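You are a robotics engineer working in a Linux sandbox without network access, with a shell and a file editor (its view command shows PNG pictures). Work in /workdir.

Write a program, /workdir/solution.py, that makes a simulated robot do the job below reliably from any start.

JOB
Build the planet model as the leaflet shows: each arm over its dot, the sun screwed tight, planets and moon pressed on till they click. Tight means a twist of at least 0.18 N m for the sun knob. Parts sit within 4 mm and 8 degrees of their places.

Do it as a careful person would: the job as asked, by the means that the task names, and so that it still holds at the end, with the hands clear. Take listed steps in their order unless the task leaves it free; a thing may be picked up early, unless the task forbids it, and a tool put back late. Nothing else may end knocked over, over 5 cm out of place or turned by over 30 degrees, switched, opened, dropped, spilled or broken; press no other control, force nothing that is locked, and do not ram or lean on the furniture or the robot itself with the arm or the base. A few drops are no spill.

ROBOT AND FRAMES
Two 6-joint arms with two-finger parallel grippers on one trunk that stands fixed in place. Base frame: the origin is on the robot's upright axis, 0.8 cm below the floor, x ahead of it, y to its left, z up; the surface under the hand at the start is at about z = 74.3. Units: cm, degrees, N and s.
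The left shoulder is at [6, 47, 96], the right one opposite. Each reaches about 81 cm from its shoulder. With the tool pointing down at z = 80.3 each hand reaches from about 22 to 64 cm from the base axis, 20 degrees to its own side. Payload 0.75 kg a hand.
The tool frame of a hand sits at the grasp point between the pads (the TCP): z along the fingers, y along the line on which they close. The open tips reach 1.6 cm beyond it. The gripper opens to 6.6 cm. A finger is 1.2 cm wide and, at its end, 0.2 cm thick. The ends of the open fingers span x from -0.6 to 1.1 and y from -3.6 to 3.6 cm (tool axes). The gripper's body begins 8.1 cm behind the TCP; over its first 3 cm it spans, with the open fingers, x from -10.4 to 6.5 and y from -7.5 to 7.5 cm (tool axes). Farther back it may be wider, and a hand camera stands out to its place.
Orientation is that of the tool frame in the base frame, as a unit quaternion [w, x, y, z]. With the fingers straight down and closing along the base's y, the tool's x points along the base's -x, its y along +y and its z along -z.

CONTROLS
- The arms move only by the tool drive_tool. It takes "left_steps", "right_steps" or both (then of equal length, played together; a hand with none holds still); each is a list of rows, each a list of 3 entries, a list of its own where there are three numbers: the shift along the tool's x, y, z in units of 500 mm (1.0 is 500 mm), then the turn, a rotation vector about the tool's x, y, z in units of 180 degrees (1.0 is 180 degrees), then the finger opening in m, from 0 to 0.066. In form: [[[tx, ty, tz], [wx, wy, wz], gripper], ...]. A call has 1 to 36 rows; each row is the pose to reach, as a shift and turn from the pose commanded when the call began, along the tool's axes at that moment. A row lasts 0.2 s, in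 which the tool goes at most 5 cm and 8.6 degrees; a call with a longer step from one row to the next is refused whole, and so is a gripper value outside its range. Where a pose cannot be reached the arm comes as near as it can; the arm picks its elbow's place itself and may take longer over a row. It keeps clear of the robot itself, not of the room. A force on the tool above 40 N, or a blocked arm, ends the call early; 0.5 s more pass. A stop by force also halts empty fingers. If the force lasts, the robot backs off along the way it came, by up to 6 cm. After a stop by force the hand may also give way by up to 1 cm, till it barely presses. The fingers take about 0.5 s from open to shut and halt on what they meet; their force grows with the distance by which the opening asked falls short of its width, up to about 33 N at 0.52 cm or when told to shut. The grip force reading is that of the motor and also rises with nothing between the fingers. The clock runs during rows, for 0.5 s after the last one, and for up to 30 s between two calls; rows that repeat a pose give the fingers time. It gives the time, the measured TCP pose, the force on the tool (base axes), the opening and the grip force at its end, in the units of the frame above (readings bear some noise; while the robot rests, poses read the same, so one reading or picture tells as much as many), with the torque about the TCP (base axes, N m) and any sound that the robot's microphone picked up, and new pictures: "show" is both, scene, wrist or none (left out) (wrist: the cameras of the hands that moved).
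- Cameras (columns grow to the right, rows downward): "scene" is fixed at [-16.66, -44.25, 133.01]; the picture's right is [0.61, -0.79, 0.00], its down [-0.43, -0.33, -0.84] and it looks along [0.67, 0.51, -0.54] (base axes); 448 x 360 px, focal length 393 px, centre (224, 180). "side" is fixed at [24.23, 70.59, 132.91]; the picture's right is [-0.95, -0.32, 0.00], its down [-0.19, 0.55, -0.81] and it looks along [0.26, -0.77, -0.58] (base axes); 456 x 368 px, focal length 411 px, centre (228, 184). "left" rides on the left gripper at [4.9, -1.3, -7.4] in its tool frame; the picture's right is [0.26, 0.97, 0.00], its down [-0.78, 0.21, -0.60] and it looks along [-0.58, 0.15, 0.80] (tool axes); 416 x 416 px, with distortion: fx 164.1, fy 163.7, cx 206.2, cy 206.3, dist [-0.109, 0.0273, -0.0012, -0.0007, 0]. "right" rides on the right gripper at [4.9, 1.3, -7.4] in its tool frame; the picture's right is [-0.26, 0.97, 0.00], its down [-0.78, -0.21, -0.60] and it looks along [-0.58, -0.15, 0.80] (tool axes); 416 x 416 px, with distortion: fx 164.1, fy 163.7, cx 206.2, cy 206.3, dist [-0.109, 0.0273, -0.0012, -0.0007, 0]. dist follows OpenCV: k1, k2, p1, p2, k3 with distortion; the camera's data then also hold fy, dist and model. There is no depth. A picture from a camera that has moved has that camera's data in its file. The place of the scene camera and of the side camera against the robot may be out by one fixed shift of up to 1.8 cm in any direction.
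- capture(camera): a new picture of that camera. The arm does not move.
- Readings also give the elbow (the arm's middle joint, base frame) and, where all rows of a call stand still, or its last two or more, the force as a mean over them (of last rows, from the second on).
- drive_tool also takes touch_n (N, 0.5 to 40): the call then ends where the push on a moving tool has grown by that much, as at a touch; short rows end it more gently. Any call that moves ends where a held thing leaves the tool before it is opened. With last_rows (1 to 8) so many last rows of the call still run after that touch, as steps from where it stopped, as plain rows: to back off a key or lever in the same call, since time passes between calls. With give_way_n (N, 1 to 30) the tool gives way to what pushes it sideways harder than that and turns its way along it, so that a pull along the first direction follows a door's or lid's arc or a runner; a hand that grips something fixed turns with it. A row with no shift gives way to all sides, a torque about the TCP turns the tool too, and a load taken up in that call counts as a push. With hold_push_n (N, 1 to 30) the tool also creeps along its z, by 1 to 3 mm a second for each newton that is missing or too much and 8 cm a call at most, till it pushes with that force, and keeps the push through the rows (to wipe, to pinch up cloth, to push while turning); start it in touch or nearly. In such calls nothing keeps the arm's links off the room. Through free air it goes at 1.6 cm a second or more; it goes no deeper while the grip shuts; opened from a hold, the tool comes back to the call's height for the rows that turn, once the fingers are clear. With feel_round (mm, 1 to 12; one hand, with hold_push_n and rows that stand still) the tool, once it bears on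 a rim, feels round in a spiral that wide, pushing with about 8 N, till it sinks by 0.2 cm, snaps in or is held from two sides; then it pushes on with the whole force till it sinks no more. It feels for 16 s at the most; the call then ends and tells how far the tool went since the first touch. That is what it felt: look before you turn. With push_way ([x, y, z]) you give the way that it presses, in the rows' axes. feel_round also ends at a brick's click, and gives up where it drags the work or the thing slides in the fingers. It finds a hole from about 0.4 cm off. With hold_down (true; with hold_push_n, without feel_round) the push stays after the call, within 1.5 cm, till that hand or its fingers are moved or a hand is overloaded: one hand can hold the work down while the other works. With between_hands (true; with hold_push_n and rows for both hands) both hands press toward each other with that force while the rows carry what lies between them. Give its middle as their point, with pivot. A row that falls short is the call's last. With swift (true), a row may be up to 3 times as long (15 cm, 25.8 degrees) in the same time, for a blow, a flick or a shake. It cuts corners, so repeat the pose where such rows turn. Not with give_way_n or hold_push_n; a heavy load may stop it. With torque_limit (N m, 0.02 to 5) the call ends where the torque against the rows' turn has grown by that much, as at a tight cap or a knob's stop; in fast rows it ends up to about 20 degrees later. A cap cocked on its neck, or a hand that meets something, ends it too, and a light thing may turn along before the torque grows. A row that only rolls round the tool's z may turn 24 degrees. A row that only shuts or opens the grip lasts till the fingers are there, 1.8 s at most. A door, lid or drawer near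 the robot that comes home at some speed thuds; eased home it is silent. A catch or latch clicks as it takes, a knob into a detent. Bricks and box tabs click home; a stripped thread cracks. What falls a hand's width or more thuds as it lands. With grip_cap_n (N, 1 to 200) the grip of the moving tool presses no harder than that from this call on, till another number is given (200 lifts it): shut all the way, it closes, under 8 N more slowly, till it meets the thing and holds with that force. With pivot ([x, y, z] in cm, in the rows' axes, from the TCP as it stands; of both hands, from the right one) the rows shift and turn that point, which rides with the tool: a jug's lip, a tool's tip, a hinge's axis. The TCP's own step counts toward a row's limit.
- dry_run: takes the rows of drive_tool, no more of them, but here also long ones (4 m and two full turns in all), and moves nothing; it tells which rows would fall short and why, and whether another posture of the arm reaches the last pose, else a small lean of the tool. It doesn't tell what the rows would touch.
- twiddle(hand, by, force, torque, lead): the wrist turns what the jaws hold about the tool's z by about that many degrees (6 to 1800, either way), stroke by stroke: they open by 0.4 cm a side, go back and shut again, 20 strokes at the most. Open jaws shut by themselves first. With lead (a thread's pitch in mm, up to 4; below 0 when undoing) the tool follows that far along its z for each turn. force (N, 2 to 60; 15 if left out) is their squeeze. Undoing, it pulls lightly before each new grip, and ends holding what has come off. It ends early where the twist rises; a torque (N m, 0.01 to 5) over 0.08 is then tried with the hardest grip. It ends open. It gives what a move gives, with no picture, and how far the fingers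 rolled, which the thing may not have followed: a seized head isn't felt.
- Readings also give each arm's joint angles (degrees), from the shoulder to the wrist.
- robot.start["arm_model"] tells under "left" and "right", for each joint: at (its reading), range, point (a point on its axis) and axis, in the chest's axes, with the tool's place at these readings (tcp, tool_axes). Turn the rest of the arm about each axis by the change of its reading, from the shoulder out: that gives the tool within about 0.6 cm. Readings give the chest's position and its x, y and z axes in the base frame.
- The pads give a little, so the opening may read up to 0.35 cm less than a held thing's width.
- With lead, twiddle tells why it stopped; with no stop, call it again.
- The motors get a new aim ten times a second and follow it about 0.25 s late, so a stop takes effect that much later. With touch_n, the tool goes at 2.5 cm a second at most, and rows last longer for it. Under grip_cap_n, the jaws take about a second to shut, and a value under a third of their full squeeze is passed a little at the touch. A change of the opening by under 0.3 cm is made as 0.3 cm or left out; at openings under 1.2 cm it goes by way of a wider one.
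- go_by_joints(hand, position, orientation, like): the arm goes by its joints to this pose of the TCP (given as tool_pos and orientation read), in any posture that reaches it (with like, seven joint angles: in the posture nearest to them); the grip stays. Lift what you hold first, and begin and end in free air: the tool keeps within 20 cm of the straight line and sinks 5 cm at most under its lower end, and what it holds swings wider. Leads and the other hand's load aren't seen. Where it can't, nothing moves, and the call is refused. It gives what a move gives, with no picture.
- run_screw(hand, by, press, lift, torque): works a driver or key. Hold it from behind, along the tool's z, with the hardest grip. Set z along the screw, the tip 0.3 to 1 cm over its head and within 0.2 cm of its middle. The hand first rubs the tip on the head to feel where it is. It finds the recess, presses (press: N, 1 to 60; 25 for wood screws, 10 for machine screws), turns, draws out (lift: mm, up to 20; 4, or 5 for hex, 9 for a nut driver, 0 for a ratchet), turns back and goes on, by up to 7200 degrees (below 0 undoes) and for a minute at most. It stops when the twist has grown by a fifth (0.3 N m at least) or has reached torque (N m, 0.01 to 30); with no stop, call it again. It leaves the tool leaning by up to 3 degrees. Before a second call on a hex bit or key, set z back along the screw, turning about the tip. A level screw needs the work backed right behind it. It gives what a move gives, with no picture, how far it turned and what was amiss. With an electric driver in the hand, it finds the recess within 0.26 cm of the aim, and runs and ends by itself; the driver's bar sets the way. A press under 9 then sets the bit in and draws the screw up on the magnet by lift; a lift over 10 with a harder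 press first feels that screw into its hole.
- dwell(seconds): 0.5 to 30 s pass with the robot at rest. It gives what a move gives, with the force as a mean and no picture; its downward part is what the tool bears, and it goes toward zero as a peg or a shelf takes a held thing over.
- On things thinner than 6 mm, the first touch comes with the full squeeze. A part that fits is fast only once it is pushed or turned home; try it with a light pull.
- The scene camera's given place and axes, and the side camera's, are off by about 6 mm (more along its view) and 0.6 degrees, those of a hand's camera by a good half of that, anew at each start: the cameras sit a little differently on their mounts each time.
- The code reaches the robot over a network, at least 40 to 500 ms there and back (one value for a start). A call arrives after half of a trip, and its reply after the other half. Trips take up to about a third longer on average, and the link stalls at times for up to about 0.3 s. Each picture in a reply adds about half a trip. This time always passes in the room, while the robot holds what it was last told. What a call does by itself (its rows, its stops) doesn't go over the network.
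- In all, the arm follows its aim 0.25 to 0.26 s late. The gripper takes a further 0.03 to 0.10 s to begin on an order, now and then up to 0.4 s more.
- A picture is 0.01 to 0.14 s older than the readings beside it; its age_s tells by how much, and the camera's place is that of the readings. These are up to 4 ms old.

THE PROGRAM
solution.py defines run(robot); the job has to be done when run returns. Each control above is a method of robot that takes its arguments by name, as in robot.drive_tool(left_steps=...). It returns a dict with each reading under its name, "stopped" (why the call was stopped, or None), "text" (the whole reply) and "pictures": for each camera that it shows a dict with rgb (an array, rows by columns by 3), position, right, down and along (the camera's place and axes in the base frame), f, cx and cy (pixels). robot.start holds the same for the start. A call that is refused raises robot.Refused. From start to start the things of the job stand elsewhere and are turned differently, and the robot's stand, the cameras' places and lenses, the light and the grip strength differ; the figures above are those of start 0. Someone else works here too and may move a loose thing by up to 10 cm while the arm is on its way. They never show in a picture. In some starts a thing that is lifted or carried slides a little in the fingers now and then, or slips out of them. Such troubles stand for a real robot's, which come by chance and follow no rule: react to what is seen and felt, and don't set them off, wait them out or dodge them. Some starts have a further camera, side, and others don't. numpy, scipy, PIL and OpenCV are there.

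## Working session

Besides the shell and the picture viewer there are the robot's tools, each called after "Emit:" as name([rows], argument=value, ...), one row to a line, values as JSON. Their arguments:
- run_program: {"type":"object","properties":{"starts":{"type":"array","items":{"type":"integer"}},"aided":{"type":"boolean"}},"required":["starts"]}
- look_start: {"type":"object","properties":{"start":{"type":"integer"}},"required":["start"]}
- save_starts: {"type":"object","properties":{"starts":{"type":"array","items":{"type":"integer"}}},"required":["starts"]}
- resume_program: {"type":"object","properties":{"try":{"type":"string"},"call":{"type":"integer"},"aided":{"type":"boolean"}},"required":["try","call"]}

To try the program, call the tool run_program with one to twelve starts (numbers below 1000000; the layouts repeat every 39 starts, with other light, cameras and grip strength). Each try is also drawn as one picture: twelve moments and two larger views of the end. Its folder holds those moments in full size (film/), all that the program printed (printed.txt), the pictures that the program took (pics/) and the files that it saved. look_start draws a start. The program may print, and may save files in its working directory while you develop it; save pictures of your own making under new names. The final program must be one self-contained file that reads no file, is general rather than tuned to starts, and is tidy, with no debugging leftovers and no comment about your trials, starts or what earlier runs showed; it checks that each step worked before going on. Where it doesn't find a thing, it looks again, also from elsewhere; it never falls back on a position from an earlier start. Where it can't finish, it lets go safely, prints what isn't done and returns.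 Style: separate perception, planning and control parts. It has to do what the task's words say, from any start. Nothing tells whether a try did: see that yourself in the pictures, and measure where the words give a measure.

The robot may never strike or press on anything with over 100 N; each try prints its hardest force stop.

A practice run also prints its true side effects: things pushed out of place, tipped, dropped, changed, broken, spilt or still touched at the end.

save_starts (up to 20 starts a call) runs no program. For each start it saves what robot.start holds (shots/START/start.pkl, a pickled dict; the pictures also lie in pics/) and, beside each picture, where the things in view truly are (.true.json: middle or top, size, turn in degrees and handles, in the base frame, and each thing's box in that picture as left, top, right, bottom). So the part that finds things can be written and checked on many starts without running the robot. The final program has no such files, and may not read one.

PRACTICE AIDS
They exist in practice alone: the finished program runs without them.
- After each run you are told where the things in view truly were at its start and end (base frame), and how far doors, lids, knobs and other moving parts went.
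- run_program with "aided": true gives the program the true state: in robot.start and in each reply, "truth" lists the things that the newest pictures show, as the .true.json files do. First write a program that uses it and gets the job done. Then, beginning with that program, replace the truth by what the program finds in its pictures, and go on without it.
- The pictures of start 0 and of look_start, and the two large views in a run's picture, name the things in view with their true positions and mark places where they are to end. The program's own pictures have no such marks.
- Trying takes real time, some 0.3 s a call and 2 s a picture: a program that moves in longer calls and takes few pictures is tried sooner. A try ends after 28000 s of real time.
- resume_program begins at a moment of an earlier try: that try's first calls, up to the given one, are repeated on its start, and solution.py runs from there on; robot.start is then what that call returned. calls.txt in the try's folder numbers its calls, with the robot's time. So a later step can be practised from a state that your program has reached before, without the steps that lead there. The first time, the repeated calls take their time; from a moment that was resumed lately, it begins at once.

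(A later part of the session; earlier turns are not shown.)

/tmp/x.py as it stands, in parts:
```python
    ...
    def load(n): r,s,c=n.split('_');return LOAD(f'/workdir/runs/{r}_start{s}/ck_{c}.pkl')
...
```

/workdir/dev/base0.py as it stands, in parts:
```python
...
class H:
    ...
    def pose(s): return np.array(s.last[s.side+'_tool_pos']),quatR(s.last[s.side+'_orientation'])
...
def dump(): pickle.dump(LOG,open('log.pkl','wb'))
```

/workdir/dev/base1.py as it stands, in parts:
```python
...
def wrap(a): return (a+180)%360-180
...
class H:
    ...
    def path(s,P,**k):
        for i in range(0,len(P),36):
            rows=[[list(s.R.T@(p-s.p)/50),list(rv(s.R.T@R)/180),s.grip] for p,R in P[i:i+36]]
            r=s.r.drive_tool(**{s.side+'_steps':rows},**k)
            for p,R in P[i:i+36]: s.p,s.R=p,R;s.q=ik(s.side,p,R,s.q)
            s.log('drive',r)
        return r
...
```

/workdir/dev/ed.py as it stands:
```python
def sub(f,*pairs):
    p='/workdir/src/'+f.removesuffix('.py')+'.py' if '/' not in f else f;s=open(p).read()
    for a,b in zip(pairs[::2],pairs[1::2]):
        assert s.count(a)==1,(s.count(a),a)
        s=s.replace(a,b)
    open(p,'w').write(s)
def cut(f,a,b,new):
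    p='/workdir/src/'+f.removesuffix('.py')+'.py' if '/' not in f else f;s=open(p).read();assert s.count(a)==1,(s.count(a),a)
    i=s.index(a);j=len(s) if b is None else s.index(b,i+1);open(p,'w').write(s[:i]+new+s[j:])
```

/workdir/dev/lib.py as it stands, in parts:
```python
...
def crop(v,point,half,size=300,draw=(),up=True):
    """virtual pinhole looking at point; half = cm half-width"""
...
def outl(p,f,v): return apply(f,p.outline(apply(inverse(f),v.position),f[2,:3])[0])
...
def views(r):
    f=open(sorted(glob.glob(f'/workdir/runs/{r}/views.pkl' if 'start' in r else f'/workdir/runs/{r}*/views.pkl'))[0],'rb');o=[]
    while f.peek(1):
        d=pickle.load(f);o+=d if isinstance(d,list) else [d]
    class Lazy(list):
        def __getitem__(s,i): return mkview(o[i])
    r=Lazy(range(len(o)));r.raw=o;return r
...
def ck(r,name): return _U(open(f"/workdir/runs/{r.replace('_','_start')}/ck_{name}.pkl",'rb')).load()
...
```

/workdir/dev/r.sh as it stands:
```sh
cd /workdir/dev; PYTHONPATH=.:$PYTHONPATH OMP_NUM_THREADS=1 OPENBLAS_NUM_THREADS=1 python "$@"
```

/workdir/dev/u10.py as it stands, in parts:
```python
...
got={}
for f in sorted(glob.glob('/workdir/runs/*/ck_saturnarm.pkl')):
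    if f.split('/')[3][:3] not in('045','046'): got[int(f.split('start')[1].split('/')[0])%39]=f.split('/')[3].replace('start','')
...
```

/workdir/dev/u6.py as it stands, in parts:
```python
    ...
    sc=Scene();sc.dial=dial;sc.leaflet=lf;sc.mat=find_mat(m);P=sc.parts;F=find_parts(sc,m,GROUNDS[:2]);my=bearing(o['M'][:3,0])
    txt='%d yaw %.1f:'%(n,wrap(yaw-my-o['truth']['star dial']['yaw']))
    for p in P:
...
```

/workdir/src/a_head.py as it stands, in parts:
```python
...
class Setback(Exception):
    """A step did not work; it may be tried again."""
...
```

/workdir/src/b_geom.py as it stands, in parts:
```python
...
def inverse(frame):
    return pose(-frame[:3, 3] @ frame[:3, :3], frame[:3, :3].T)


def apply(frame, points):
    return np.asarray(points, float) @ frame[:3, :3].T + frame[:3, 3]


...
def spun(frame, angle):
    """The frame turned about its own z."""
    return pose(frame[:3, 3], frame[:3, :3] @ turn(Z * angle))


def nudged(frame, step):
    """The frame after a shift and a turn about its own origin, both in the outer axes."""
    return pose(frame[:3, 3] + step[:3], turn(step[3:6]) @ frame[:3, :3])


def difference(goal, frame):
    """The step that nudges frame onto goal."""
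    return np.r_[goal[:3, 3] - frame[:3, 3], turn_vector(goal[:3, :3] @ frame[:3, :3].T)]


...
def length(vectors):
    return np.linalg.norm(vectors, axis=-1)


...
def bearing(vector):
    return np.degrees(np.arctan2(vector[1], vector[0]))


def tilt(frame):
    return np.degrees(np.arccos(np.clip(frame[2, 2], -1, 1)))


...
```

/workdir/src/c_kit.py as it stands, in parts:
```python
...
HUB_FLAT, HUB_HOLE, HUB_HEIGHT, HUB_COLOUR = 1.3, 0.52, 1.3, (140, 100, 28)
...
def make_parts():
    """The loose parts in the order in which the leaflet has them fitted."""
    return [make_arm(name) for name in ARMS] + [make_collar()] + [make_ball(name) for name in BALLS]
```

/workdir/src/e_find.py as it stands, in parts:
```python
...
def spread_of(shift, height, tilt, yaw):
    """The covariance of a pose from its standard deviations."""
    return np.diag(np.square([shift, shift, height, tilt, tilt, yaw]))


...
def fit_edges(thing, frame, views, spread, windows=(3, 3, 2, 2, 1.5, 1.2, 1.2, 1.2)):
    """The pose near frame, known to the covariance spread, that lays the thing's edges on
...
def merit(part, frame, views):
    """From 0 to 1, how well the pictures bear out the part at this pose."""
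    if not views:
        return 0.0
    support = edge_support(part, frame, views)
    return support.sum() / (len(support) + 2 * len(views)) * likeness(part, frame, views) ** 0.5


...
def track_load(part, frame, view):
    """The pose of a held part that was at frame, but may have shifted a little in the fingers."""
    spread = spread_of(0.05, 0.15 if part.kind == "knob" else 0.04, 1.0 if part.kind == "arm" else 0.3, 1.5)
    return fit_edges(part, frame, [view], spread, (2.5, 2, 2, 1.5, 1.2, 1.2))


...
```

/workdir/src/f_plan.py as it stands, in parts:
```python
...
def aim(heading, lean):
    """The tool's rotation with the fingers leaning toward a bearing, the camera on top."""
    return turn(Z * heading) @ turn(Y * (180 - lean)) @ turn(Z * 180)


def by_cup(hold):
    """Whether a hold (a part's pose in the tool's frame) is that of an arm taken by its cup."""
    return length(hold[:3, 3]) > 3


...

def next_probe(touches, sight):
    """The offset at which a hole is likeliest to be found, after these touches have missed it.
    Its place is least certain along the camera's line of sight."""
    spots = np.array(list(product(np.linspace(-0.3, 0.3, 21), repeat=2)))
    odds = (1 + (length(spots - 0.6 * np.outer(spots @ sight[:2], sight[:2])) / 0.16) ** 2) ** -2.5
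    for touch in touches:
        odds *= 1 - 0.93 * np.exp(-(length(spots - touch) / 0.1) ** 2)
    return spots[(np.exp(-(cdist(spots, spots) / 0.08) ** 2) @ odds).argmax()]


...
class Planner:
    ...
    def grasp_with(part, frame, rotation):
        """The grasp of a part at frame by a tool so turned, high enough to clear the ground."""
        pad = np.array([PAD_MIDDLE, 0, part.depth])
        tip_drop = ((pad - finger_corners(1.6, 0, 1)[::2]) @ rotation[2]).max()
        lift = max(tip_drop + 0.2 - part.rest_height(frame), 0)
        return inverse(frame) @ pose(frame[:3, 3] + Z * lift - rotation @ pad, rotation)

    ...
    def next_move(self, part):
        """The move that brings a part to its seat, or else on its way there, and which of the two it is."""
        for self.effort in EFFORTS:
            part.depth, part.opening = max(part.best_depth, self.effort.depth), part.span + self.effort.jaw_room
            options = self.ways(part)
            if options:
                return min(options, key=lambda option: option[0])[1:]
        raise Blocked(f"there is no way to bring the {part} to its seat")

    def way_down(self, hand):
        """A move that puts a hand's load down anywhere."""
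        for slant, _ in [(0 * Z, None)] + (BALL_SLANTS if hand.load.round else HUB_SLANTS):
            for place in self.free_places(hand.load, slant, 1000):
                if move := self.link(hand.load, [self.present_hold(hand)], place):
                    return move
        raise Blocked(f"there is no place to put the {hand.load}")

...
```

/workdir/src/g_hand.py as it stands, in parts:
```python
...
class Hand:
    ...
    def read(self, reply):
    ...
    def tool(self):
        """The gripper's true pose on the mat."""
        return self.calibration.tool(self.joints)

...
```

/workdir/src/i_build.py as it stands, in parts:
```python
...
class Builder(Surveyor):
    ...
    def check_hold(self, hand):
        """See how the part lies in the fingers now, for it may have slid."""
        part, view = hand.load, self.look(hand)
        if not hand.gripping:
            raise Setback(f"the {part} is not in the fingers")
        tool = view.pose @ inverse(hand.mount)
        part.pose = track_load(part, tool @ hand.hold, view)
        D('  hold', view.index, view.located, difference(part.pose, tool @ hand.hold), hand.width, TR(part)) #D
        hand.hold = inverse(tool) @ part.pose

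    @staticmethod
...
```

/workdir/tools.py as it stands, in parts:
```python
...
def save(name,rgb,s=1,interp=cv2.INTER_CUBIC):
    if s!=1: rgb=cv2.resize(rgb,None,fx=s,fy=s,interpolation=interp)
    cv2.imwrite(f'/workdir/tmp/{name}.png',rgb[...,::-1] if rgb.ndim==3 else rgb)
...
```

```bash
cd /workdir; cat > dev/q3.py <<'E'
import glob,re,sys,numpy as np
n=0;T=[]
for f in sorted(sum((glob.glob(f'/workdir/runs/{r}_*/printed.txt') for r in sys.argv[1:]),[])):
    txt=open(f).read()
    for m in re.finditer(r'^(\w+ arm) (\w+) lean (\S+) yb (\S+) cost \S+ \d True.*\n((?:  .*\n)+)',txt,re.M):
        b=m[5]
        H=re.findall(r'hold (\d+) \w+ \[(.*?)\] (\S+) \(\[.*?\], (\S+), (\d+)',b)
        if len(H)<4: continue
        n+=1
        catches=max([int(x) for x in re.findall(r'down \S+ (\d+)',b)] or [0])
        d=np.array([[float(x) for x in h[1].split()] for h in H[:4]])
        T.append((int(H[3][4]),catches,float(H[0][2])>2.7))
        if int(H[3][4])>=3 or catches>0: print(f.split('/')[3],m[1],m[2],m[3],m[4],'w',H[0][2],H[-1][2],'tilts',[int(h[4]) for h in H],'catches',catches,'views',H[0][0],d[1:,3:].sum(0).round(1))
T=np.array(T);print(n,np.bincount(T[:,0]),np.bincount(T[:,1]),'corners',T[:,2].sum(),np.bincount(T[T[:,2]>0,1]))
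E
python dev/q3.py 051 053 056 057 059; grep -n "def spread_of" -A8 src/*.py; grep -n "def fit_edges" -A48 src/*.py | cut -d- -f3-; grep -n "def merit" -A22 src/e_find.py; grep -n "def track(" -A16 src/e_find.py; ls runs/*/views.pkl | wc -l
```

```text
051_start61 jupiter arm left 35 -60 w 2.51 2.51 tilts [4, 5, 4, 3] catches 0 views 51 [1.3 1.9 0. ]
051_start64 jupiter arm left 35 -60 w 2.52 2.52 tilts [1, 0, 0, 1, 0] catches 1 views 33 [ 0.7  0.3 -0. ]
053_start78 earth arm right 30 90 w 2.91 2.8 tilts [1, 1, 4, 5, 5, 6, 4] catches 3 views 49 [ 6.1  1.8 -2.7]
053_start81 mars arm left 35 -120 w 2.53 2.53 tilts [1, 1, 1, 1, 2, 1] catches 1 views 41 [-0.4  0.  -0.2]
056_start106 saturn arm left -45 -60 w 2.52 2.56 tilts [0, 3, 2, 2, 3, 3, 3, 3, 2, 2, 3, 2] catches 8 views 25 [-0.6  3.4 -1.3]
056_start106 saturn arm left -45 -55 w 2.56 2.56 tilts [3, 2, 3, 4, 4, 5, 5, 4, 5, 2] catches 7 views 37 [-0.5  0.2  1.4]
056_start106 jupiter arm left 35 -60 w 2.52 2.52 tilts [6, 5, 4, 3, 2] catches 1 views 61 [ 1.7  1.3 -0.1]
056_start106 venus arm left 40 -120 w 2.52 2.52 tilts [0, 2, 0, 1, 2] catches 1 views 109 [ 2.1  4.6 -0.7]
056_start132 mercury arm left 40 -90 w 2.9 2.9 tilts [0, 0, 2, 1, 0] catches 1 views 88 [0.7 0.6 0.1]
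056_start171 venus arm left 40 90 w 2.91 2.91 tilts [0, 1, 2, 3] catches 0 views 74 [-0.5 -1.4 -0. ]
057_start115 mars arm left 35 -120 w 2.51 2.51 tilts [0, 4, 2, 1, 1] catches 1 views 41 [ 0.2  3.4 -0.4]
057_start119 saturn arm right 35 -120 w 2.53 2.53 tilts [3, 3, 2, 1, 0] catches 1 views 32 [-2.8  0.6 -0.1]
057_start122 earth arm right 35 90 w 2.92 2.91 tilts [1, 3, 3, 4] catches 0 views 49 [-1.6 -1.9  2.4]
057_start122 venus arm left -12 60 w 2.53 2.53 tilts [0, 1, 0, 1, 2] catches 1 views 57 [ 0.3  0.3 -2.6]
057_start145 jupiter arm right 30 60 w 2.51 2.51 tilts [1, 4, 4, 4, 4] catches 1 views 40 [ 0.2 -0.6  1. ]
057_start145 earth arm right 35 90 w 2.89 2.92 tilts [1, 1, 5, 6, 6, 6, 6, 6, 6, 7, 5] catches 7 views 64 [ 5.9  2.2 -1.6]
059_start322 venus arm right 35 -90 w 2.92 2.92 tilts [0, 0, 3, 5, 4] catches 1 views 82 [-2.9 -3.3 -3.6]
059_start322 mercury arm right 40 90 w 2.92 2.92 tilts [0, 1, 1, 1, 6] catches 1 views 103 [-0.7  0.   0.6]
293 [ 57 180  47   3   3   2   1] [278  11   0   1   0   0   0   2   1] corners 78 [73  3  0  1  0  0  0  1]
src/e_find.py:7:def spread_of(shift, height, tilt, yaw):
src/e_find.py-8-    """The covariance of a pose from its standard deviations."""
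src/e_find.py-9-    return np.diag(np.square([shift, shift, height, tilt, tilt, yaw]))
src/e_find.py-10-
src/e_find.py-11-
src/e_find.py-12-def profiles(view, points, directions, offsets):
src/e_find.py-13-    """For points of edges: which of them the view shows, their normals in the picture, and
src/e_find.py-14-    how steeply the colour changes across the edge at these offsets (pixels)."""
src/e_find.py-15-    pixels = view.project(points)
src/e_find.py:33:def fit_edges(thing, frame, views, spread, windows=(3, 3, 2, 2, 1.5, 1.2, 1.2, 1.2)):
    """The pose near frame, known to the covariance spread, that lays the thing's edges on
    those in the pictures; windows are the widths (pixels) of the successive searches."""
    guess, prior = frame, np.linalg.inv(spread)
    for window in windows:
        information, pull = prior.copy(), prior @ difference(guess, frame)
        offsets = np.arange(-2.5 * window, 2.5 * window + 0.01, 0.5)
        for view in views:
            points, normals, steepness = edge_profiles(thing, frame, view, offsets)
            votes = np.square(steepness) * np.exp(-0.5 * (offsets / window) ** 2) + 1e-6
            misses = 1.3 * (votes @ offsets) / votes.sum(1)
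            slopes = np.stack([((view.project(points + 0.01 * way) - view.project(points)) * normals).sum(1)
                               for way in np.eye(3)], 1) / 0.01
            slopes = np.c_[slopes, np.radians(np.cross(points - frame[:3, 3], slopes))]
            weights = np.tanh(votes.max(1) / 0.03) * robust_weights(misses, 1.5 * window)
            # Blur and shading make a small sphere look larger or smaller, so its size is not used.
            weighted = (slopes - (thing.kind == "ball") * weights @ slopes / (weights.sum() + 1)).T * weights
            information += weighted @ slopes
            pull += weighted @ misses
        frame = nudged(frame, np.linalg.solve(information, pull))
    return frame


def edge_support(thing, frame, views):
    """For each visible edge point, from 0 to 1, how clearly an edge shows just there."""
    offsets = np.array([-0.5, 0.5, -4, 4])
    steepness = np.concatenate([edge_profiles(thing, frame, view, offsets)[2] for view in views])
    return np.tanh(np.maximum(steepness[:, :2].max(1) - steepness[:, 2:].min(1), 0) ** 2 / 0.02)


def best_views(views, point, count=7):
    """The nearest of the views that show a point from well above."""
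    showing = [view for view in views
               if view.shows(view.project(point[None]))[0] and unit(view.position - point)[2] > 0.35]
    return sorted(showing, key=lambda view: length(view.position - point))[:count]


def resemblance(tones, colour):
    """From 0 to 1, how much tones are like a colour; strong colours vary more with the light."""
    tolerance = [0.7, 0.36, 0.36] + np.abs(tone(colour)) * [0, 0.25, 0.25]
    return np.exp(-np.square((tones - tone(colour)) / tolerance).sum(-1))


class Mosaic:
    """What most of the views agree on in level planes over a patch of the table."""

    STEP = 0.2

    def __init__(self, views, low, high):
123:def merit(part, frame, views):
124-    """From 0 to 1, how well the pictures bear out the part at this pose."""
125-    if not views:
126-        return 0.0
127-    support = edge_support(part, frame, views)
128-    return support.sum() / (len(support) + 2 * len(views)) * likeness(part, frame, views) ** 0.5
129-
130-
131-def rods_show(arm, frame, views):
132-    """Whether the pictures show an arm's rods at this pose; its hub alone is like any other."""
133-    support = edge_support(Thing(arm.name, "rods", arm.edges, []), frame, views)
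134-    return support.sum() >= 0.55 * len(support)
135-
136-
137-def track(part, frame, views, spread):
138-    """The part's pose near frame, or None if the pictures do not show it there."""
139-    best, most = None, 0.3 if part.fitted else 0.42
140-    for shift in np.r_[[[0, 0, 0]], 0.6 * spoke(np.arange(0, 360, 60.0))]:
141-        fitted = fit_edges(part, shifted(frame, shift), views, spread, (5, 4, 3, 3, 2, 2, 1.5, 1.2, 1.2, 1.2))
142-        worth = merit(part, fitted, views)
143-        if worth > most and (part.kind != "arm" or rods_show(part, fitted, views)):
144-            best, most = fitted, worth + 0.03
145-        if most > 0.75:
137:def track(part, frame, views, spread):
138-    """The part's pose near frame, or None if the pictures do not show it there."""
139-    best, most = None, 0.3 if part.fitted else 0.42
140-    for shift in np.r_[[[0, 0, 0]], 0.6 * spoke(np.arange(0, 360, 60.0))]:
141-        fitted = fit_edges(part, shifted(frame, shift), views, spread, (5, 4, 3, 3, 2, 2, 1.5, 1.2, 1.2, 1.2))
142-        worth = merit(part, fitted, views)
143-        if worth > most and (part.kind != "arm" or rods_show(part, fitted, views)):
144-            best, most = fitted, worth + 0.03
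145-        if most > 0.75:
146-            break
147-    return best
148-
149-
150-def track_load(part, frame, view):
151-    """The pose of a held part that was at frame, but may have shifted a little in the fingers."""
152-    spread = spread_of(0.05, 0.15 if part.kind == "knob" else 0.04, 1.0 if part.kind == "arm" else 0.3, 1.5)
153-    return fit_edges(part, frame, [view], spread, (2.5, 2, 2, 1.5, 1.2, 1.2))
56
```

```bash
cd /workdir; cat > /tmp/a.py <<'E'
from lib import *
rows=[]
for run,name,side,lean,head,i0 in [('059_322','venus','right',35,0,82),('057_145','earth','right',35,180,64),('053_78','earth','right',30,180,49),('057_122','earth','right',35,180,49)]:
    V=views(run.replace('_','_start'));S=ck(run,name+'arm');h=[h for h in S.hands if h.side==side][0];p=[p for p in make_parts() if str(p)==name+' arm'][0]
    hold=inverse(S.planner.grasp_with(p,pose(),aim(head,lean)));ims=[]
    for i in range(i0,i0+4):
        v=V[i];tool=v.pose@inverse(h.mount);f=track_load(p,tool@hold,v);hold=inverse(tool)@f
        if i==i0: h0=hold
        print(run,i,'roll %.1f'%np.degrees(hold[1,2]),'yaw %.1f'%np.degrees(hold[1,0]),'pitch %.1f'%np.degrees(np.arcsin(hold[0,2])),hold[:3,3],'%.2f %.2f'%(merit(p,f,[v]),merit(p,tool@h0,[v])))
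        c=apply(tool@h0,np.array([3,0,1.]))
        if i in(i0,i0+2): ims+=[crop(v,c,5,450),crop(v,c,5,450,[outl(p,f,v),outl(p,tool@h0,v)])]
    rows.append(np.hstack(ims))
save('a',np.vstack(rows))
E
sh dev/r.sh /tmp/a.py
```

```text
059_322 82 roll -0.3 yaw 0.2 pitch 34.3 [ 0.22 -0.01  1.21] 0.87 0.87
059_322 83 roll -2.8 yaw 2.3 pitch 35.9 [ 0.28 -0.01  1.26] 0.71 0.55
059_322 84 roll -4.6 yaw 3.4 pitch 36.1 [0.29 0.   1.27] 0.75 0.55
059_322 85 roll -4.5 yaw 3.8 pitch 35.9 [ 0.29 -0.    1.27] 0.75 0.57
057_145 64 roll 0.4 yaw -0.6 pitch 34.7 [0.1  0.02 1.19] 0.89 0.89
057_145 65 roll 4.7 yaw -1.8 pitch 33.9 [ 0.14 -0.03  1.22] 0.76 0.67
057_145 66 roll 6.1 yaw -2.2 pitch 33.6 [ 0.13 -0.04  1.24] 0.76 0.63
057_145 67 roll 6.6 yaw -2.2 pitch 33.5 [ 0.12 -0.05  1.25] 0.76 0.68
053_78 49 roll 0.3 yaw -0.9 pitch 30.5 [0.06 0.03 1.16] 0.89 0.89
053_78 50 roll 3.6 yaw -2.8 pitch 29.6 [ 0.09 -0.01  1.2 ] 0.73 0.57
053_78 51 roll 4.7 yaw -3.5 pitch 28.6 [ 0.07 -0.03  1.23] 0.72 0.56
053_78 52 roll 4.7 yaw -3.8 pitch 27.9 [ 0.07 -0.03  1.26] 0.72 0.57
057_122 49 roll 0.1 yaw -0.0 pitch 34.7 [0.13 0.04 1.23] 0.91 0.91
057_122 50 roll -2.4 yaw 1.1 pitch 34.1 [0.11 0.07 1.22] 0.70 0.64
057_122 51 roll -3.2 yaw 2.1 pitch 33.5 [0.11 0.06 1.26] 0.77 0.68
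057_122 52 roll -2.2 yaw 2.4 pitch 33.7 [0.12 0.05 1.25] 0.82 0.71
```

View /workdir/tmp/a.png

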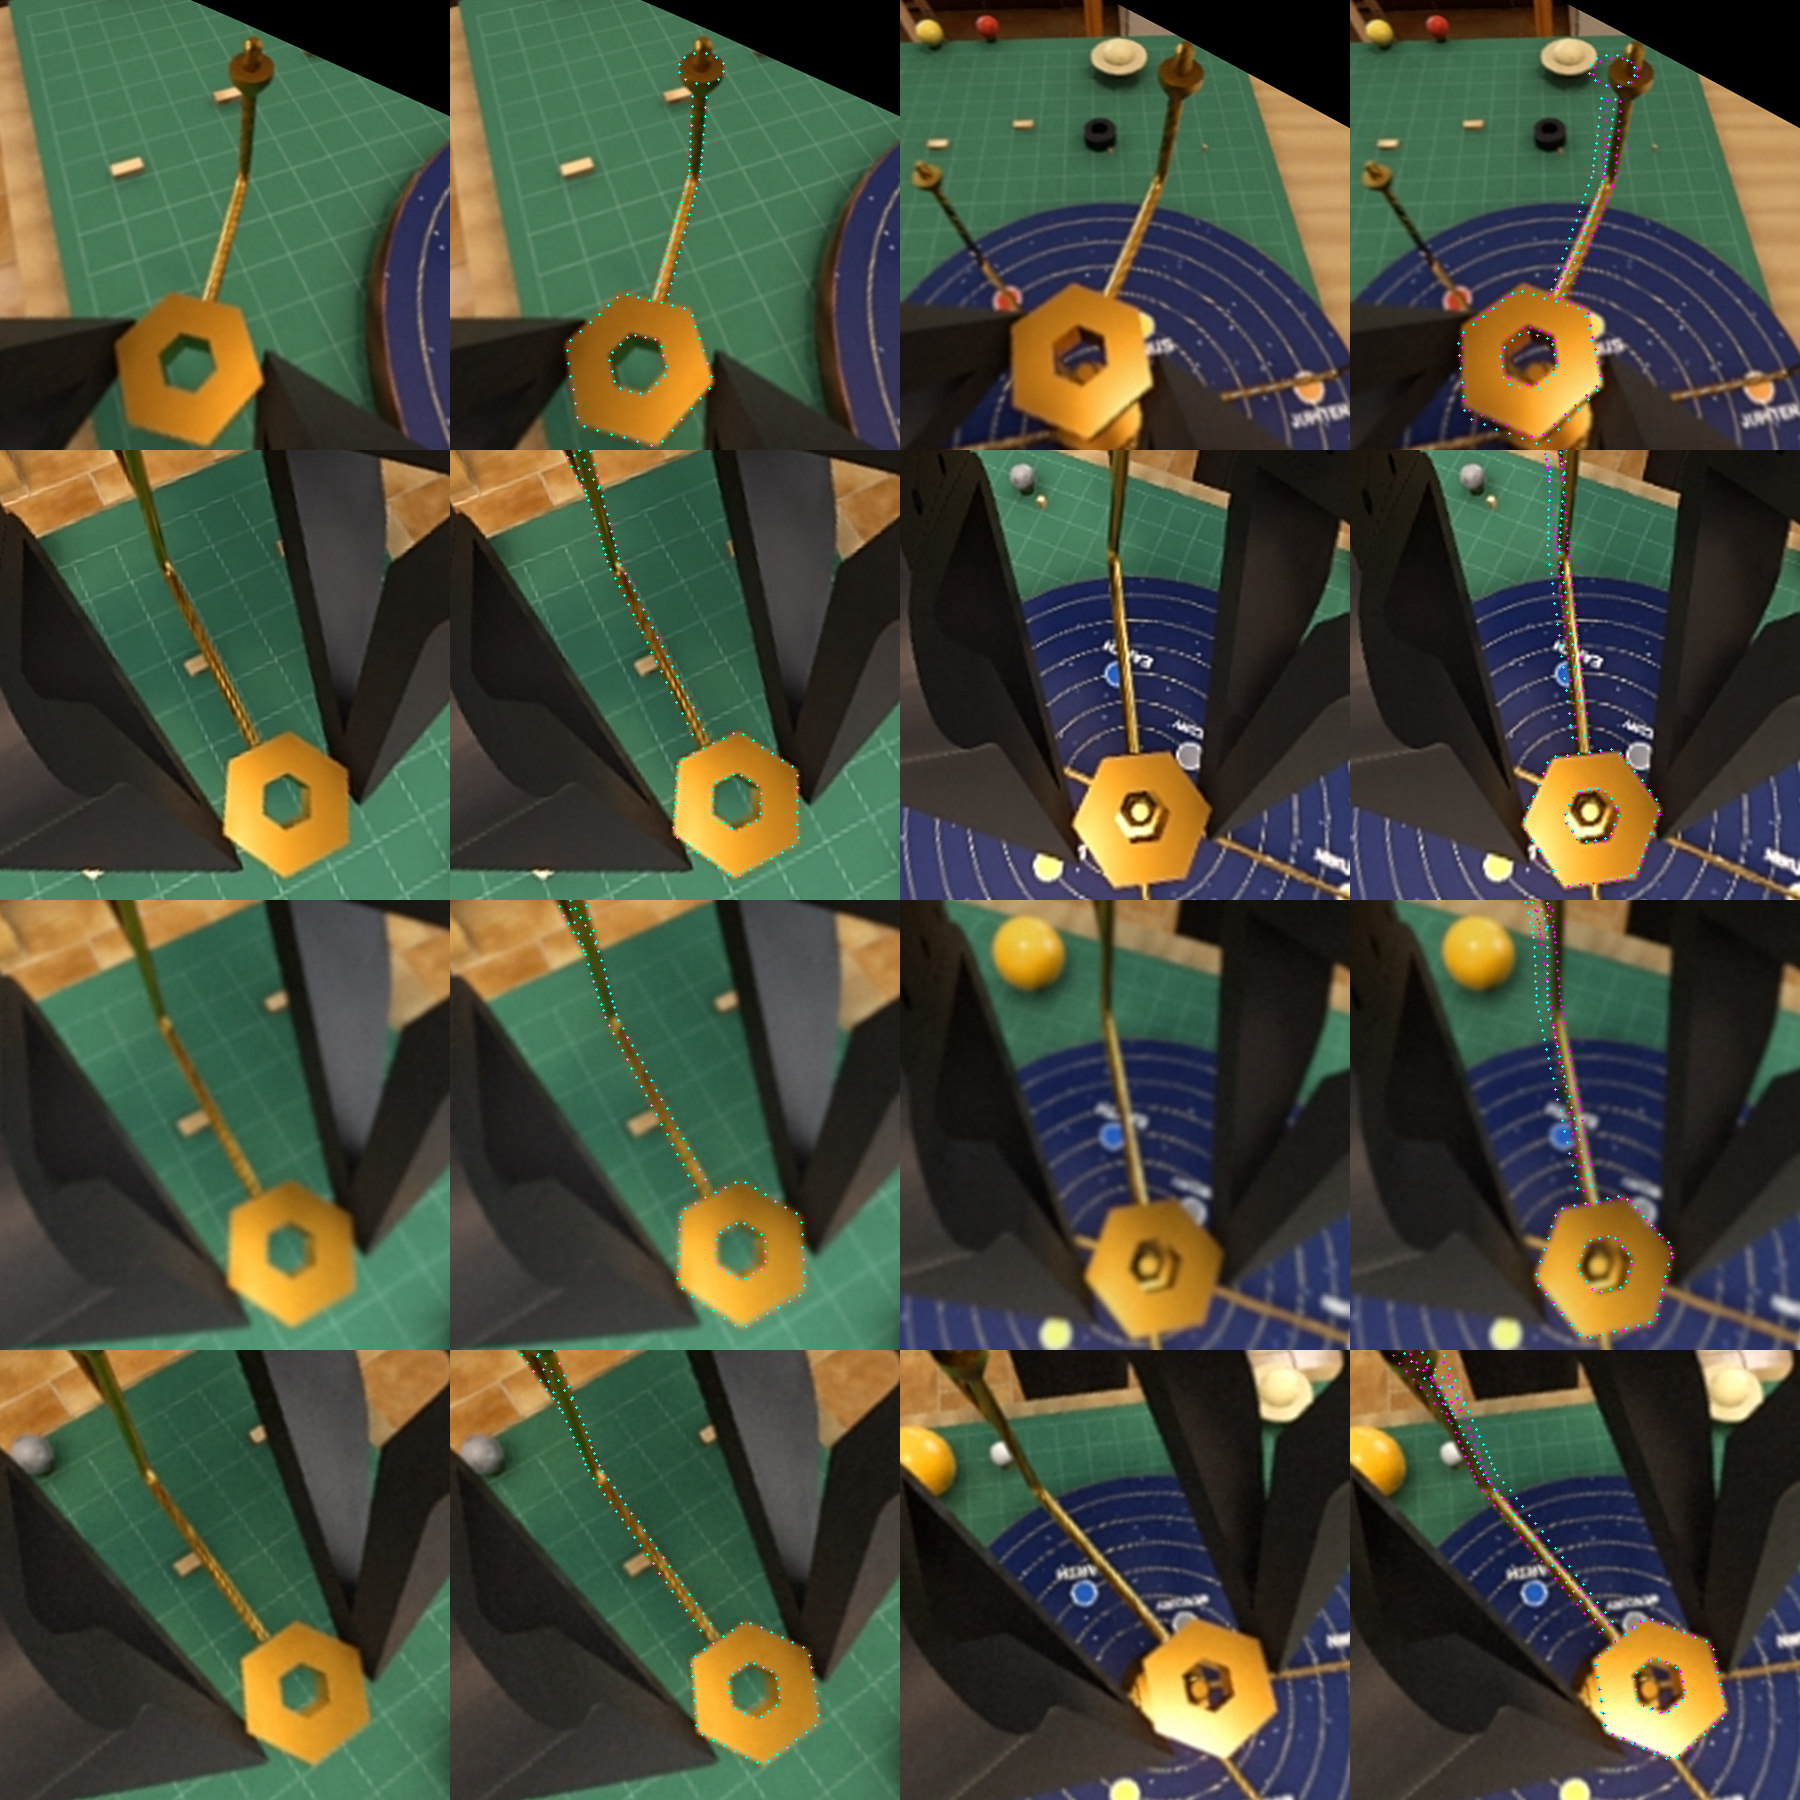

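```bash
cd /workdir; cat > dev/q4.py <<'E'
from lib import *
import re,os
def old(part,tool,hold,view): return track_load(part,tool@hold,view)
def mk(pitch,roll,pen=0.004):
    def new(part,tool,hold,view):
        frame=tool@hold
        for axis,angles in [(frame[:3,2],np.arange(-30,31,1.5))]+pitch*[(tool[:3,1],np.arange(-12,13,1.5))]:
            g=[nudged(frame,np.r_[0,0,0,a*axis]) for a in angles]
            frame=g[np.argmax([merit(part,f,[view]) for f in g]-0.015*np.sqrt(np.abs(angles)))]
        sp=spread_of(.05,.04,1.0,1.5)
        if roll:
            sp=spread_of(.05,.04,roll,1.5);sp[3:,3:]+=np.outer(tool[:3,1],tool[:3,1])*1.0
        return fit_edges(part,frame,[view],sp,(2.5,2,2,1.5,1.2,1.2))
    return new
M=[old,mk(0,0),mk(1,0),mk(0,.3),mk(1,.3)]
k=int(sys.argv[1]);out=[]
for f in sorted(sum((glob.glob(f'/workdir/runs/{r}_*/printed.txt') for r in '051 053 056 057 059'.split()),[]))[k::2]:
    run=f.split('/')[3];txt=open(f).read()
    if not os.path.exists(f'/workdir/runs/{run}/views.pkl'): continue
    try: S=ck(run.replace('start',''),'saturnarm')
    except Exception as e: print(run,e);continue
    V=views(run)
    for m in re.finditer(r'^(\w+ arm) (\w+) lean (\S+) yb (\S+) cost \S+ 0 (\w+).*\n((?:  .*\n)+)',txt,re.M):
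        H=re.findall(r'hold (\d+) \w+ \[(.*?)\] (\S+) \(\[.*?\], (\S+), (\d+)',m[6])
        if len(H)<3 or 'closed' not in m[6] or int(H[0][4])>9 or int(m[4])%30: continue
        h=[h for h in S.hands if h.side==m[2]][0];p=[p for p in make_parts() if str(p)==m[1]][0]
        h0=inverse(S.planner.grasp_with(p,pose(),aim(float(m[4])+90,float(m[3]))))
        vs=[V[int(x[0])] for x in H];tools=[v.pose@inverse(h.mount) for v in vs]
        for _ in range(2): h0=inverse(tools[0])@old(p,tools[0],h0,vs[0])
        y0=bearing((tools[0]@h0)[:3,0])-float(H[0][3]);res=[]
        for fn in M:
            hold=h0;r=[]
            for x,v,tool in zip(H[1:],vs[1:],tools[1:]):
                t=time.time();fr=fn(p,tool,hold,v);hold=inverse(tool)@fr
                r.append([tilt(fr)-int(x[4]),wrap(bearing(fr[:3,0])-y0-float(x[3]),360),merit(p,fr,[v]),time.time()-t])
            res.append(r)
        out.append((run,m[1],m[2],m[3],m[4],H[0][0],np.array(res)))
    del V
pickle.dump(out,open(f'/workdir/tmp/q4_{k}.pkl','wb'))
E
cat dev/r.sh; cd dev; (OMP_NUM_THREADS=1 python q4.py 0 & OMP_NUM_THREADS=1 python q4.py 1; wait) 2>&1 | tail; cat > /tmp/b.py <<'E'
import pickle,numpy as np
np.set_printoptions(precision=2,suppress=True,linewidth=170)
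O=sum((pickle.load(open(f'/workdir/tmp/q4_{k}.pkl','rb')) for k in (0,1)),[])
A=np.concatenate([o[-1] for o in O],1);print(A.shape)
print('tilt rms',np.sqrt((A[...,0]**2).mean(1)),'>2',(abs(A[...,0])>2).sum(1));print('yaw rms',np.sqrt((A[...,1]**2).mean(1)),'>2',(abs(A[...,1])>2).sum(1));print('merit',A[...,2].mean(1),'t',A[...,3].mean(1))
for o in O:
    e=abs(o[-1][...,:2]).max(1)
    if e.max()>2.3: print(o[:-1],e[:,0].round(1),e[:,1].round(1),o[-1][...,2].min(1))
E
python /tmp/b.py
```

```text
cd /workdir/dev; PYTHONPATH=.:$PYTHONPATH OMP_NUM_THREADS=1 OPENBLAS_NUM_THREADS=1 python "$@"
(5, 775, 4)
tilt rms [1.08 0.87 1.13 0.9  1.11] >2 [34 15 40 22 45]
yaw rms [0.66 2.71 2.82 3.19 3.08] >2 [10 23 24 26 24]
merit [0.84 0.85 0.85 0.85 0.85] t [0.01 0.03 0.04 0.03 0.04]
('053_start104', 'mercury arm', 'left', '35', '90', '72') [0.8 0.9 5.7 0.7 0.7] [0.6 0.6 1.5 0.7 0.7] [0.75 0.75 0.75 0.75 0.75]
('053_start69', 'jupiter arm', 'right', '22', '60', '41') [1.  1.  3.2 0.9 3.2] [0.6 0.6 0.8 0.6 0.8] [0.77 0.77 0.79 0.77 0.79]
('053_start74', 'jupiter arm', 'left', '-35', '120', '33') [0.3 0.4 0.4 0.4 0.4] [0.4 7.7 7.7 7.7 7.7] [0.76 0.83 0.83 0.84 0.84]
('053_start78', 'earth arm', 'right', '30', '90', '49') [4.7 1.5 1.6 2.1 2.1] [0.8 0.7 0.7 0.7 0.8] [0.47 0.56 0.56 0.47 0.45]
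('053_start81', 'earth arm', 'right', '22', '120', '51') [3.6 3.5 1.8 3.6 1.9] [0.8 0.5 0.4 0.5 0.4] [0.67 0.67 0.7  0.67 0.7 ]
('053_start93', 'jupiter arm', 'right', '35', '-120', '33') [1.8 1.8 1.8 2.4 2.4] [0.9 0.9 0.9 0.9 0.9] [0.89 0.89 0.89 0.89 0.89]
('056_start105', 'mercury arm', 'left', '30', '90', '79') [0.8 0.8 3.1 0.8 3. ] [0.7 0.7 0.7 0.7 0.7] [0.84 0.84 0.84 0.84 0.84]
('056_start113', 'jupiter arm', 'left', '-35', '120', '45') [1.7 1.6 1.6 1.4 1.4] [0.4 5.5 5.3 5.5 5.3] [0.68 0.72 0.73 0.73 0.73]
('056_start132', 'saturn arm', 'left', '-45', '90', '25') [2.4 2.4 1.7 2.5 2.1] [ 1.   1.  21.7  0.9  0.7] [0.52 0.52 0.55 0.53 0.56]
('056_start132', 'venus arm', 'left', '30', '-60', '57') [1.9 1.9 5.  2.3 4.5] [0.8 0.8 0.5 0.8 0.5] [0.79 0.79 0.9  0.8  0.9 ]
('056_start132', 'venus arm', 'left', '40', '90', '64') [1.2 1.1 0.8 1.1 0.7] [2.5 0.8 0.9 0.8 0.9] [0.61 0.86 0.85 0.86 0.86]
('056_start132', 'mercury arm', 'left', '40', '-90', '88') [1.5 1.5 2.3 1.4 2.4] [0.6 0.6 0.5 0.6 0.6] [0.83 0.83 0.84 0.83 0.83]
('057_start115', 'jupiter arm', 'left', '40', '-60', '33') [1.3 1.3 3.1 1.6 2.7] [0.6 0.6 0.3 0.6 0.3] [0.89 0.89 0.9  0.9  0.9 ]
('057_start115', 'mercury arm', 'left', '30', '90', '73') [1.  0.8 6.9 0.8 6.9] [0.7 0.8 0.8 0.8 0.8] [0.72 0.71 0.76 0.72 0.76]
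('057_start121', 'venus arm', 'left', '22', '-60', '57') [1.7 1.7 2.5 1.3 1.8] [0.6 0.6 0.5 0.6 0.6] [0.85 0.85 0.87 0.85 0.86]
('057_start123', 'saturn arm', 'left', '35', '120', '32') [2.7 2.7 2.7 2.8 2.8] [0.9 0.9 0.9 0.8 0.8] [0.88 0.88 0.88 0.88 0.88]
('057_start123', 'jupiter arm', 'right', '22', '60', '40') [0.9 0.9 3.6 0.9 3.6] [0.5 0.5 0.5 0.5 0.5] [0.75 0.75 0.75 0.75 0.75]
('057_start145', 'saturn arm', 'right', '40', '-120', '32') [1.9 1.9 1.9 1.5 2.6] [1. 1. 1. 1. 1.] [0.8  0.8  0.82 0.82 0.81]
('057_start145', 'jupiter arm', 'right', '30', '60', '40') [3.6 3.6 3.6 3.4 3.4] [1.4 1.4 1.4 1.5 1.5] [0.86 0.86 0.86 0.86 0.86]
('057_start145', 'earth arm', 'right', '35', '90', '64') [6.3 0.7 0.9 0.7 0.8] [0.8 0.7 0.7 0.6 0.6] [0.72 0.86 0.86 0.86 0.87]
('057_start145', 'mercury arm', 'right', '35', '90', '87') [1.2 1.2 4.7 1.  4.7] [0.9 0.9 0.9 0.9 0.9] [0.85 0.85 0.85 0.85 0.85]
('059_start322', 'venus arm', 'right', '35', '-90', '82') [4.4 0.5 0.5 0.6 0.6] [1.9 0.5 0.5 0.5 0.5] [0.72 0.85 0.85 0.85 0.85]
('059_start322', 'mercury arm', 'right', '40', '90', '103') [3.9 3.9 3.9 3.5 4.4] [1.1 1.1 1.1 1.1 1.1] [0.69 0.69 0.69 0.7  0.67]
('053_start70', 'mercury arm', 'right', '30', '90', '72') [2.9 2.9 2.9 2.7 2.7] [0.7 0.7 0.7 0.7 0.7] [0.83 0.83 0.83 0.83 0.83]
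('053_start75', 'earth arm', 'left', '-35', '120', '60') [0.3 0.2 0.2 0.2 0.2] [0.5 8.3 8.3 8.4 8.4] [0.74 0.78 0.78 0.78 0.78]
('053_start75', 'mercury arm', 'right', '22', '-120', '76') [1.  1.  6.2 0.8 5.8] [0.8 0.8 0.8 0.8 0.8] [0.75 0.75 0.75 0.74 0.76]
('053_start98', 'saturn arm', 'left', '22', '120', '25') [0.8 0.8 3.4 0.8 3.4] [0.3 0.6 0.9 0.6 0.9] [0.76 0.76 0.77 0.76 0.76]
('056_start106', 'saturn arm', 'left', '-45', '-60', '25') [1.7 2.4 2.4 5.3 5.3] [ 2.2 16.2 16.2 14.7 14.7] [0.46 0.55 0.55 0.51 0.51]
('056_start106', 'jupiter arm', 'left', '35', '-60', '61') [3.7 3.7 3.7 3.7 3.7] [0.6 0.6 0.6 0.6 0.6] [0.9  0.9  0.9  0.91 0.91]
('056_start106', 'venus arm', 'left', '40', '-120', '109') [1.6 1.6 6.6 1.6 6. ] [0.5 0.5 1.1 0.5 0.7] [0.84 0.84 0.86 0.84 0.85]
('056_start110', 'jupiter arm', 'left', '-35', '120', '33') [1.8 1.6 1.6 1.6 1.6] [0.6 5.1 5.1 0.6 0.6] [0.71 0.69 0.69 0.71 0.71]
('056_start110', 'mercury arm', 'left', '-35', '-90', '79') [1.1 1.1 2.5 1.8 2.4] [1.5 1.5 1.8 7.6 1.8] [0.57 0.57 0.55 0.58 0.57]
('056_start114', 'jupiter arm', 'right', '30', '60', '33') [1.4 1.4 4.6 1.5 4.6] [0.5 0.5 1.2 0.6 1.1] [0.85 0.85 0.9  0.85 0.9 ]
('056_start114', 'earth arm', 'left', '-35', '120', '49') [0.8 0.8 0.8 0.7 0.7] [0.6 9.8 9.8 9.8 9.8] [0.79 0.86 0.86 0.86 0.86]
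('056_start171', 'saturn arm', 'left', '-45', '90', '25') [1.8 0.8 0.8 0.8 1.4] [ 0.2 51.  51.  58.2 53.9] [0.46 0.57 0.57 0.57 0.57]
('056_start171', 'venus arm', 'left', '40', '90', '74') [2.7 2.7 2.7 2.7 2.7] [0.5 0.5 0.5 0.5 0.5] [0.77 0.77 0.77 0.77 0.77]
('057_start118', 'mercury arm', 'left', '30', '90', '72') [1.1 1.1 3.9 1.  3.9] [0.4 0.4 0.9 0.4 0.9] [0.79 0.79 0.81 0.79 0.8 ]
('057_start122', 'earth arm', 'right', '35', '90', '49') [2.9 1.8 1.8 1.8 1.8] [1.7 0.4 0.4 0.3 0.3] [0.7  0.86 0.86 0.87 0.87]
('057_start122', 'venus arm', 'left', '-12', '60', '57') [1.7 2.  1.6 1.8 1.5] [3.9 4.5 4.5 4.5 4.5] [0.67 0.67 0.67 0.69 0.69]
('057_start122', 'mercury arm', 'right', '-35', '-90', '66') [1.6 1.5 1.5 1.3 1.3] [4.6 0.4 0.4 0.4 0.4] [0.65 0.79 0.79 0.79 0.79]
('057_start124', 'mars arm', 'left', '30', '-120', '41') [2.4 2.4 2.4 2.7 2.7] [0.5 0.5 0.5 0.5 0.5] [0.91 0.91 0.91 0.91 0.91]
```

```bash
cd /workdir; cp -r src bak/src_j; cat > /tmp/e.py <<'E'
import sys;sys.path.insert(0,'/workdir/dev')
from ed import sub
sub('e_find.py','''def track_load(part, frame, view):
    """The pose of a held part that was at frame, but may have shifted a little in the fingers."""
    spread = spread_of(0.05, 0.15 if part.kind == "knob" else 0.04, 1.0 if part.kind == "arm" else 0.3, 1.5)
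    return fit_edges(part, frame, [view], spread, (2.5, 2, 2, 1.5, 1.2, 1.2))
''','''def track_load(part, frame, view, turns):
    """The pose of a held part that was at frame, but may have shifted a little in the fingers.
    It has turned by the first of the angles turns, unless another one fits clearly better."""
    spread = spread_of(0.05, 0.15 if part.kind == "knob" else 0.04, 1.0 if part.kind == "arm" else 0.3, 1.5)
    fits = [fit_edges(part, spun(frame, angle), [view], spread, (2.5, 2, 2, 1.5, 1.2, 1.2)) for angle in turns]
    first, *others = (merit(part, fit, [view]) for fit in fits)
    return fits[np.argmax([max(first + 0.02, 0.62), *others])]
''')
sub('f_plan.py','''def next_probe(''','''def likely_turns(part, hold, width):
    """The angles by which a part may have turned in fingers that now stand at this width:
    a hub that is held by its corners swivels a little, or rolls over onto its flats."""
    askew = wrap(bearing(hold[1]), 60)
    if part.kind != "arm" or by_cup(hold) or abs(askew) < 15:
        return [0]
    return [0, -3, 3, -6, 6] if width > 2 * HUB_FLAT + 0.1 else [-askew, 60 * np.sign(askew) - askew]


def next_probe(''','''                return min(options, key=lambda option: option[0])[1:]
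        raise Blocked''','''                return min(options, key=lambda option: option[0])[1:]
        for hand in self.hands:
            if hand.load is part:
                return self.way_down(hand), False
        raise Blocked''')
sub('i_build.py','''        part.pose = track_load(part, tool @ hand.hold, view)
        D('  hold', view.index, view.located, difference(part.pose, tool @ hand.hold), hand.width, TR(part)) #D
        hand.hold = inverse(tool) @ part.pose
''','''        part.pose = track_load(part, tool @ hand.hold, view, likely_turns(part, hand.hold, hand.width))
        D('  hold', view.index, view.located, difference(part.pose, tool @ hand.hold), hand.width, TR(part)) #D
        slip, hand.hold = difference(part.pose, tool @ hand.hold), inverse(tool) @ part.pose
        if length(slip[3:]) > 15:
            raise Setback(f"the {part} has turned in the fingers")
''')
E
cat dev/ed.py; python /tmp/e.py; grep -n "def spun" -A4 src/b_geom.py; grep -n "def wrap" -A4 src/b_geom.py; grep -n "def bearing" -A4 src/b_geom.py; grep -n track_load src/*.py
python - <<'E'
import glob,re,numpy as np
# largest in-hand rotation steps logged, any part; widths of arms
big=[]
for f in glob.glob('/workdir/runs/05[1-9]_*/printed.txt'):
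    cur=''
    for l in open(f):
        if ' lean ' in l: cur=l.split(' cost')[0]
        m=re.match(r'  hold (\d+) \w+ \[(.*?)\] (\S+)',l)
        if m:
            d=np.array([float(x) for x in m[2].split()]);big.append((round(np.linalg.norm(d[3:]),1),f.split('/')[3],cur,m[1],m[3]))
for b in sorted(big)[-8:]: print(b)
w=[float(b[4]) for b in big if ' arm ' in b[2]];print(np.unique(np.round(w,1),return_counts=True))
E
```

```text
def sub(f,*pairs):
    p='/workdir/src/'+f.removesuffix('.py')+'.py' if '/' not in f else f;s=open(p).read()
    for a,b in zip(pairs[::2],pairs[1::2]):
        assert s.count(a)==1,(s.count(a),a)
        s=s.replace(a,b)
    open(p,'w').write(s)
def cut(f,a,b,new):
    p='/workdir/src/'+f.removesuffix('.py')+'.py' if '/' not in f else f;s=open(p).read();assert s.count(a)==1,(s.count(a),a)
    i=s.index(a);j=len(s) if b is None else s.index(b,i+1);open(p,'w').write(s[:i]+new+s[j:])
36:def spun(frame, angle):
37-    """The frame turned about its own z."""
38-    return pose(frame[:3, 3], frame[:3, :3] @ turn(Z * angle))
39-
40-
66:def wrap(value, period=360.0):
67-    return (value + period / 2) % period - period / 2
68-
69-
70-def bearing(vector):
70:def bearing(vector):
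71-    return np.degrees(np.arctan2(vector[1], vector[0]))
72-
73-
74-def tilt(frame):
src/e_find.py:150:def track_load(part, frame, view, turns):
src/i_build.py:46:        part.pose = track_load(part, tool @ hand.hold, view, likely_turns(part, hand.hold, hand.width))
(np.float64(2.8), '051_start61', 'mercury arm left lean -12 yb -120', '115', '2.51')
(np.float64(2.8), '057_start122', 'earth arm right lean 35 yb 90', '50', '2.91')
(np.float64(3.1), '059_start322', 'venus arm right lean 35 yb -90', '86', '2.92')
(np.float64(3.2), '057_start115', 'mercury arm left lean 30 yb 90', '74', '2.9')
(np.float64(3.6), '059_start322', 'venus arm right lean 35 yb -90', '83', '2.92')
(np.float64(4.0), '053_start78', 'earth arm right lean 30 yb 90', '50', '2.91')
(np.float64(4.5), '057_start145', 'earth arm right lean 35 yb 90', '65', '2.89')
(np.float64(4.6), '053_start104', 'mercury arm left lean 35 yb 90', '73', '2.9')
(array([0.8, 2.5, 2.6, 2.8, 2.9]), array([   9, 1022,    9,    1,  380]))
```

```bash
cd /workdir; python - <<'E'
import sys;sys.path.insert(0,'/workdir/dev')
from ed import sub,cut
sub('f_plan.py','[-askew, 60 * np.sign(askew) - askew]','[askew, askew - 60 * np.sign(askew)]')
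cut('/workdir/dev/q4.py','def old(','k=int(sys','''def old(part,tool,hold,view,w=0): return track_load(part,tool@hold,view,[0])
def new(part,tool,hold,view,w): return track_load(part,tool@hold,view,likely_turns(part,hold,w))
M=[old,new]
''')
sub('/workdir/dev/q4.py','fn(p,tool,hold,v)','fn(p,tool,hold,v,float(x[2]))')
E
cd dev; (OMP_NUM_THREADS=1 python q4.py 0 & OMP_NUM_THREADS=1 python q4.py 1; wait) 2>&1 | tail; python /tmp/b.py; cat ../runs/058_start322/pics/337_right.json; sed -n '/^class View/,/def project/p' ../src/d_view.py
```

```text
(2, 775, 4)
tilt rms [1.08 0.87] >2 [34 14]
yaw rms [0.66 0.6 ] >2 [10  6]
merit [0.84 0.85] t [0.01 0.01]
('053_start78', 'earth arm', 'right', '30', '90', '49') [4.7 1.5] [0.8 0.7] [0.47 0.56]
('053_start81', 'earth arm', 'right', '22', '120', '51') [3.6 3.6] [0.8 0.8] [0.67 0.67]
('056_start132', 'saturn arm', 'left', '-45', '90', '25') [2.4 2.4] [1. 1.] [0.52 0.52]
('056_start132', 'venus arm', 'left', '40', '90', '64') [1.2 1.1] [2.5 0.8] [0.61 0.86]
('057_start123', 'saturn arm', 'left', '35', '120', '32') [2.7 2.7] [0.9 0.9] [0.88 0.88]
('057_start145', 'jupiter arm', 'right', '30', '60', '40') [3.6 3.6] [1.4 1.4] [0.86 0.86]
('057_start145', 'earth arm', 'right', '35', '90', '64') [6.3 0.7] [0.8 0.7] [0.72 0.85]
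('059_start322', 'venus arm', 'right', '35', '-90', '82') [4.4 0.5] [1.9 0.5] [0.72 0.85]
('059_start322', 'mercury arm', 'right', '40', '90', '103') [3.9 3.9] [1.1 1.1] [0.69 0.69]
('053_start70', 'mercury arm', 'right', '30', '90', '72') [2.9 2.9] [0.7 0.7] [0.83 0.83]
('056_start106', 'jupiter arm', 'left', '35', '-60', '61') [3.7 3.7] [0.6 0.6] [0.9 0.9]
('056_start171', 'venus arm', 'left', '40', '90', '74') [2.7 2.7] [0.5 0.5] [0.77 0.77]
('057_start122', 'earth arm', 'right', '35', '90', '49') [2.9 1.8] [1.7 0.4] [0.7  0.86]
('057_start122', 'venus arm', 'left', '-12', '60', '57') [1.7 1.7] [3.9 3.9] [0.67 0.67]
('057_start122', 'mercury arm', 'right', '-35', '-90', '66') [1.6 1.5] [4.6 0.6] [0.65 0.79]
('057_start124', 'mars arm', 'left', '30', '-120', '41') [2.4 2.4] [0.5 0.5] [0.91 0.91]
{"position": [34.72, 11.79, 90.62], "right": [0.5833, -0.7981, -0.1511], "down": [-0.8001, -0.5966, 0.0626], "along": [-0.1401, 0.0844, -0.9865], "f": 164.1, "cx": 206.2, "cy": 206.3, "fy": 163.7, "dist": [-0.109, 0.0273, -0.0012, -0.0007, 0], "model": "radial", "age_s": 0.046}class View:
    """A picture, its lens and the pose of its camera."""

    def __init__(self, picture):
        self.rgb = np.asarray(picture["rgb"], np.float32)
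        self.focal = np.array([picture["f"], picture.get("fy", picture["f"])])
        self.centre = np.array([picture["cx"], picture["cy"]]) - 0.35
        self.distortion = np.array(picture.get("dist", np.zeros(5)), float)
        axes = np.array([picture["right"], picture["down"], picture["along"]]).T
        self.pose = pose(picture["position"], Rotation.from_matrix(axes).as_matrix())
        self.clear, self.located = np.ones(self.rgb.shape[:2], np.uint8), False
        mat = self.rgb[mat_mask(self.rgb)]
        self.tones = tone(self.rgb * (MAT_COLOUR / np.median(mat, 0) if len(mat) > 500 else 1))

    @property
    def position(self):
        return self.pose[:3, 3]

    def project(self, points):
```

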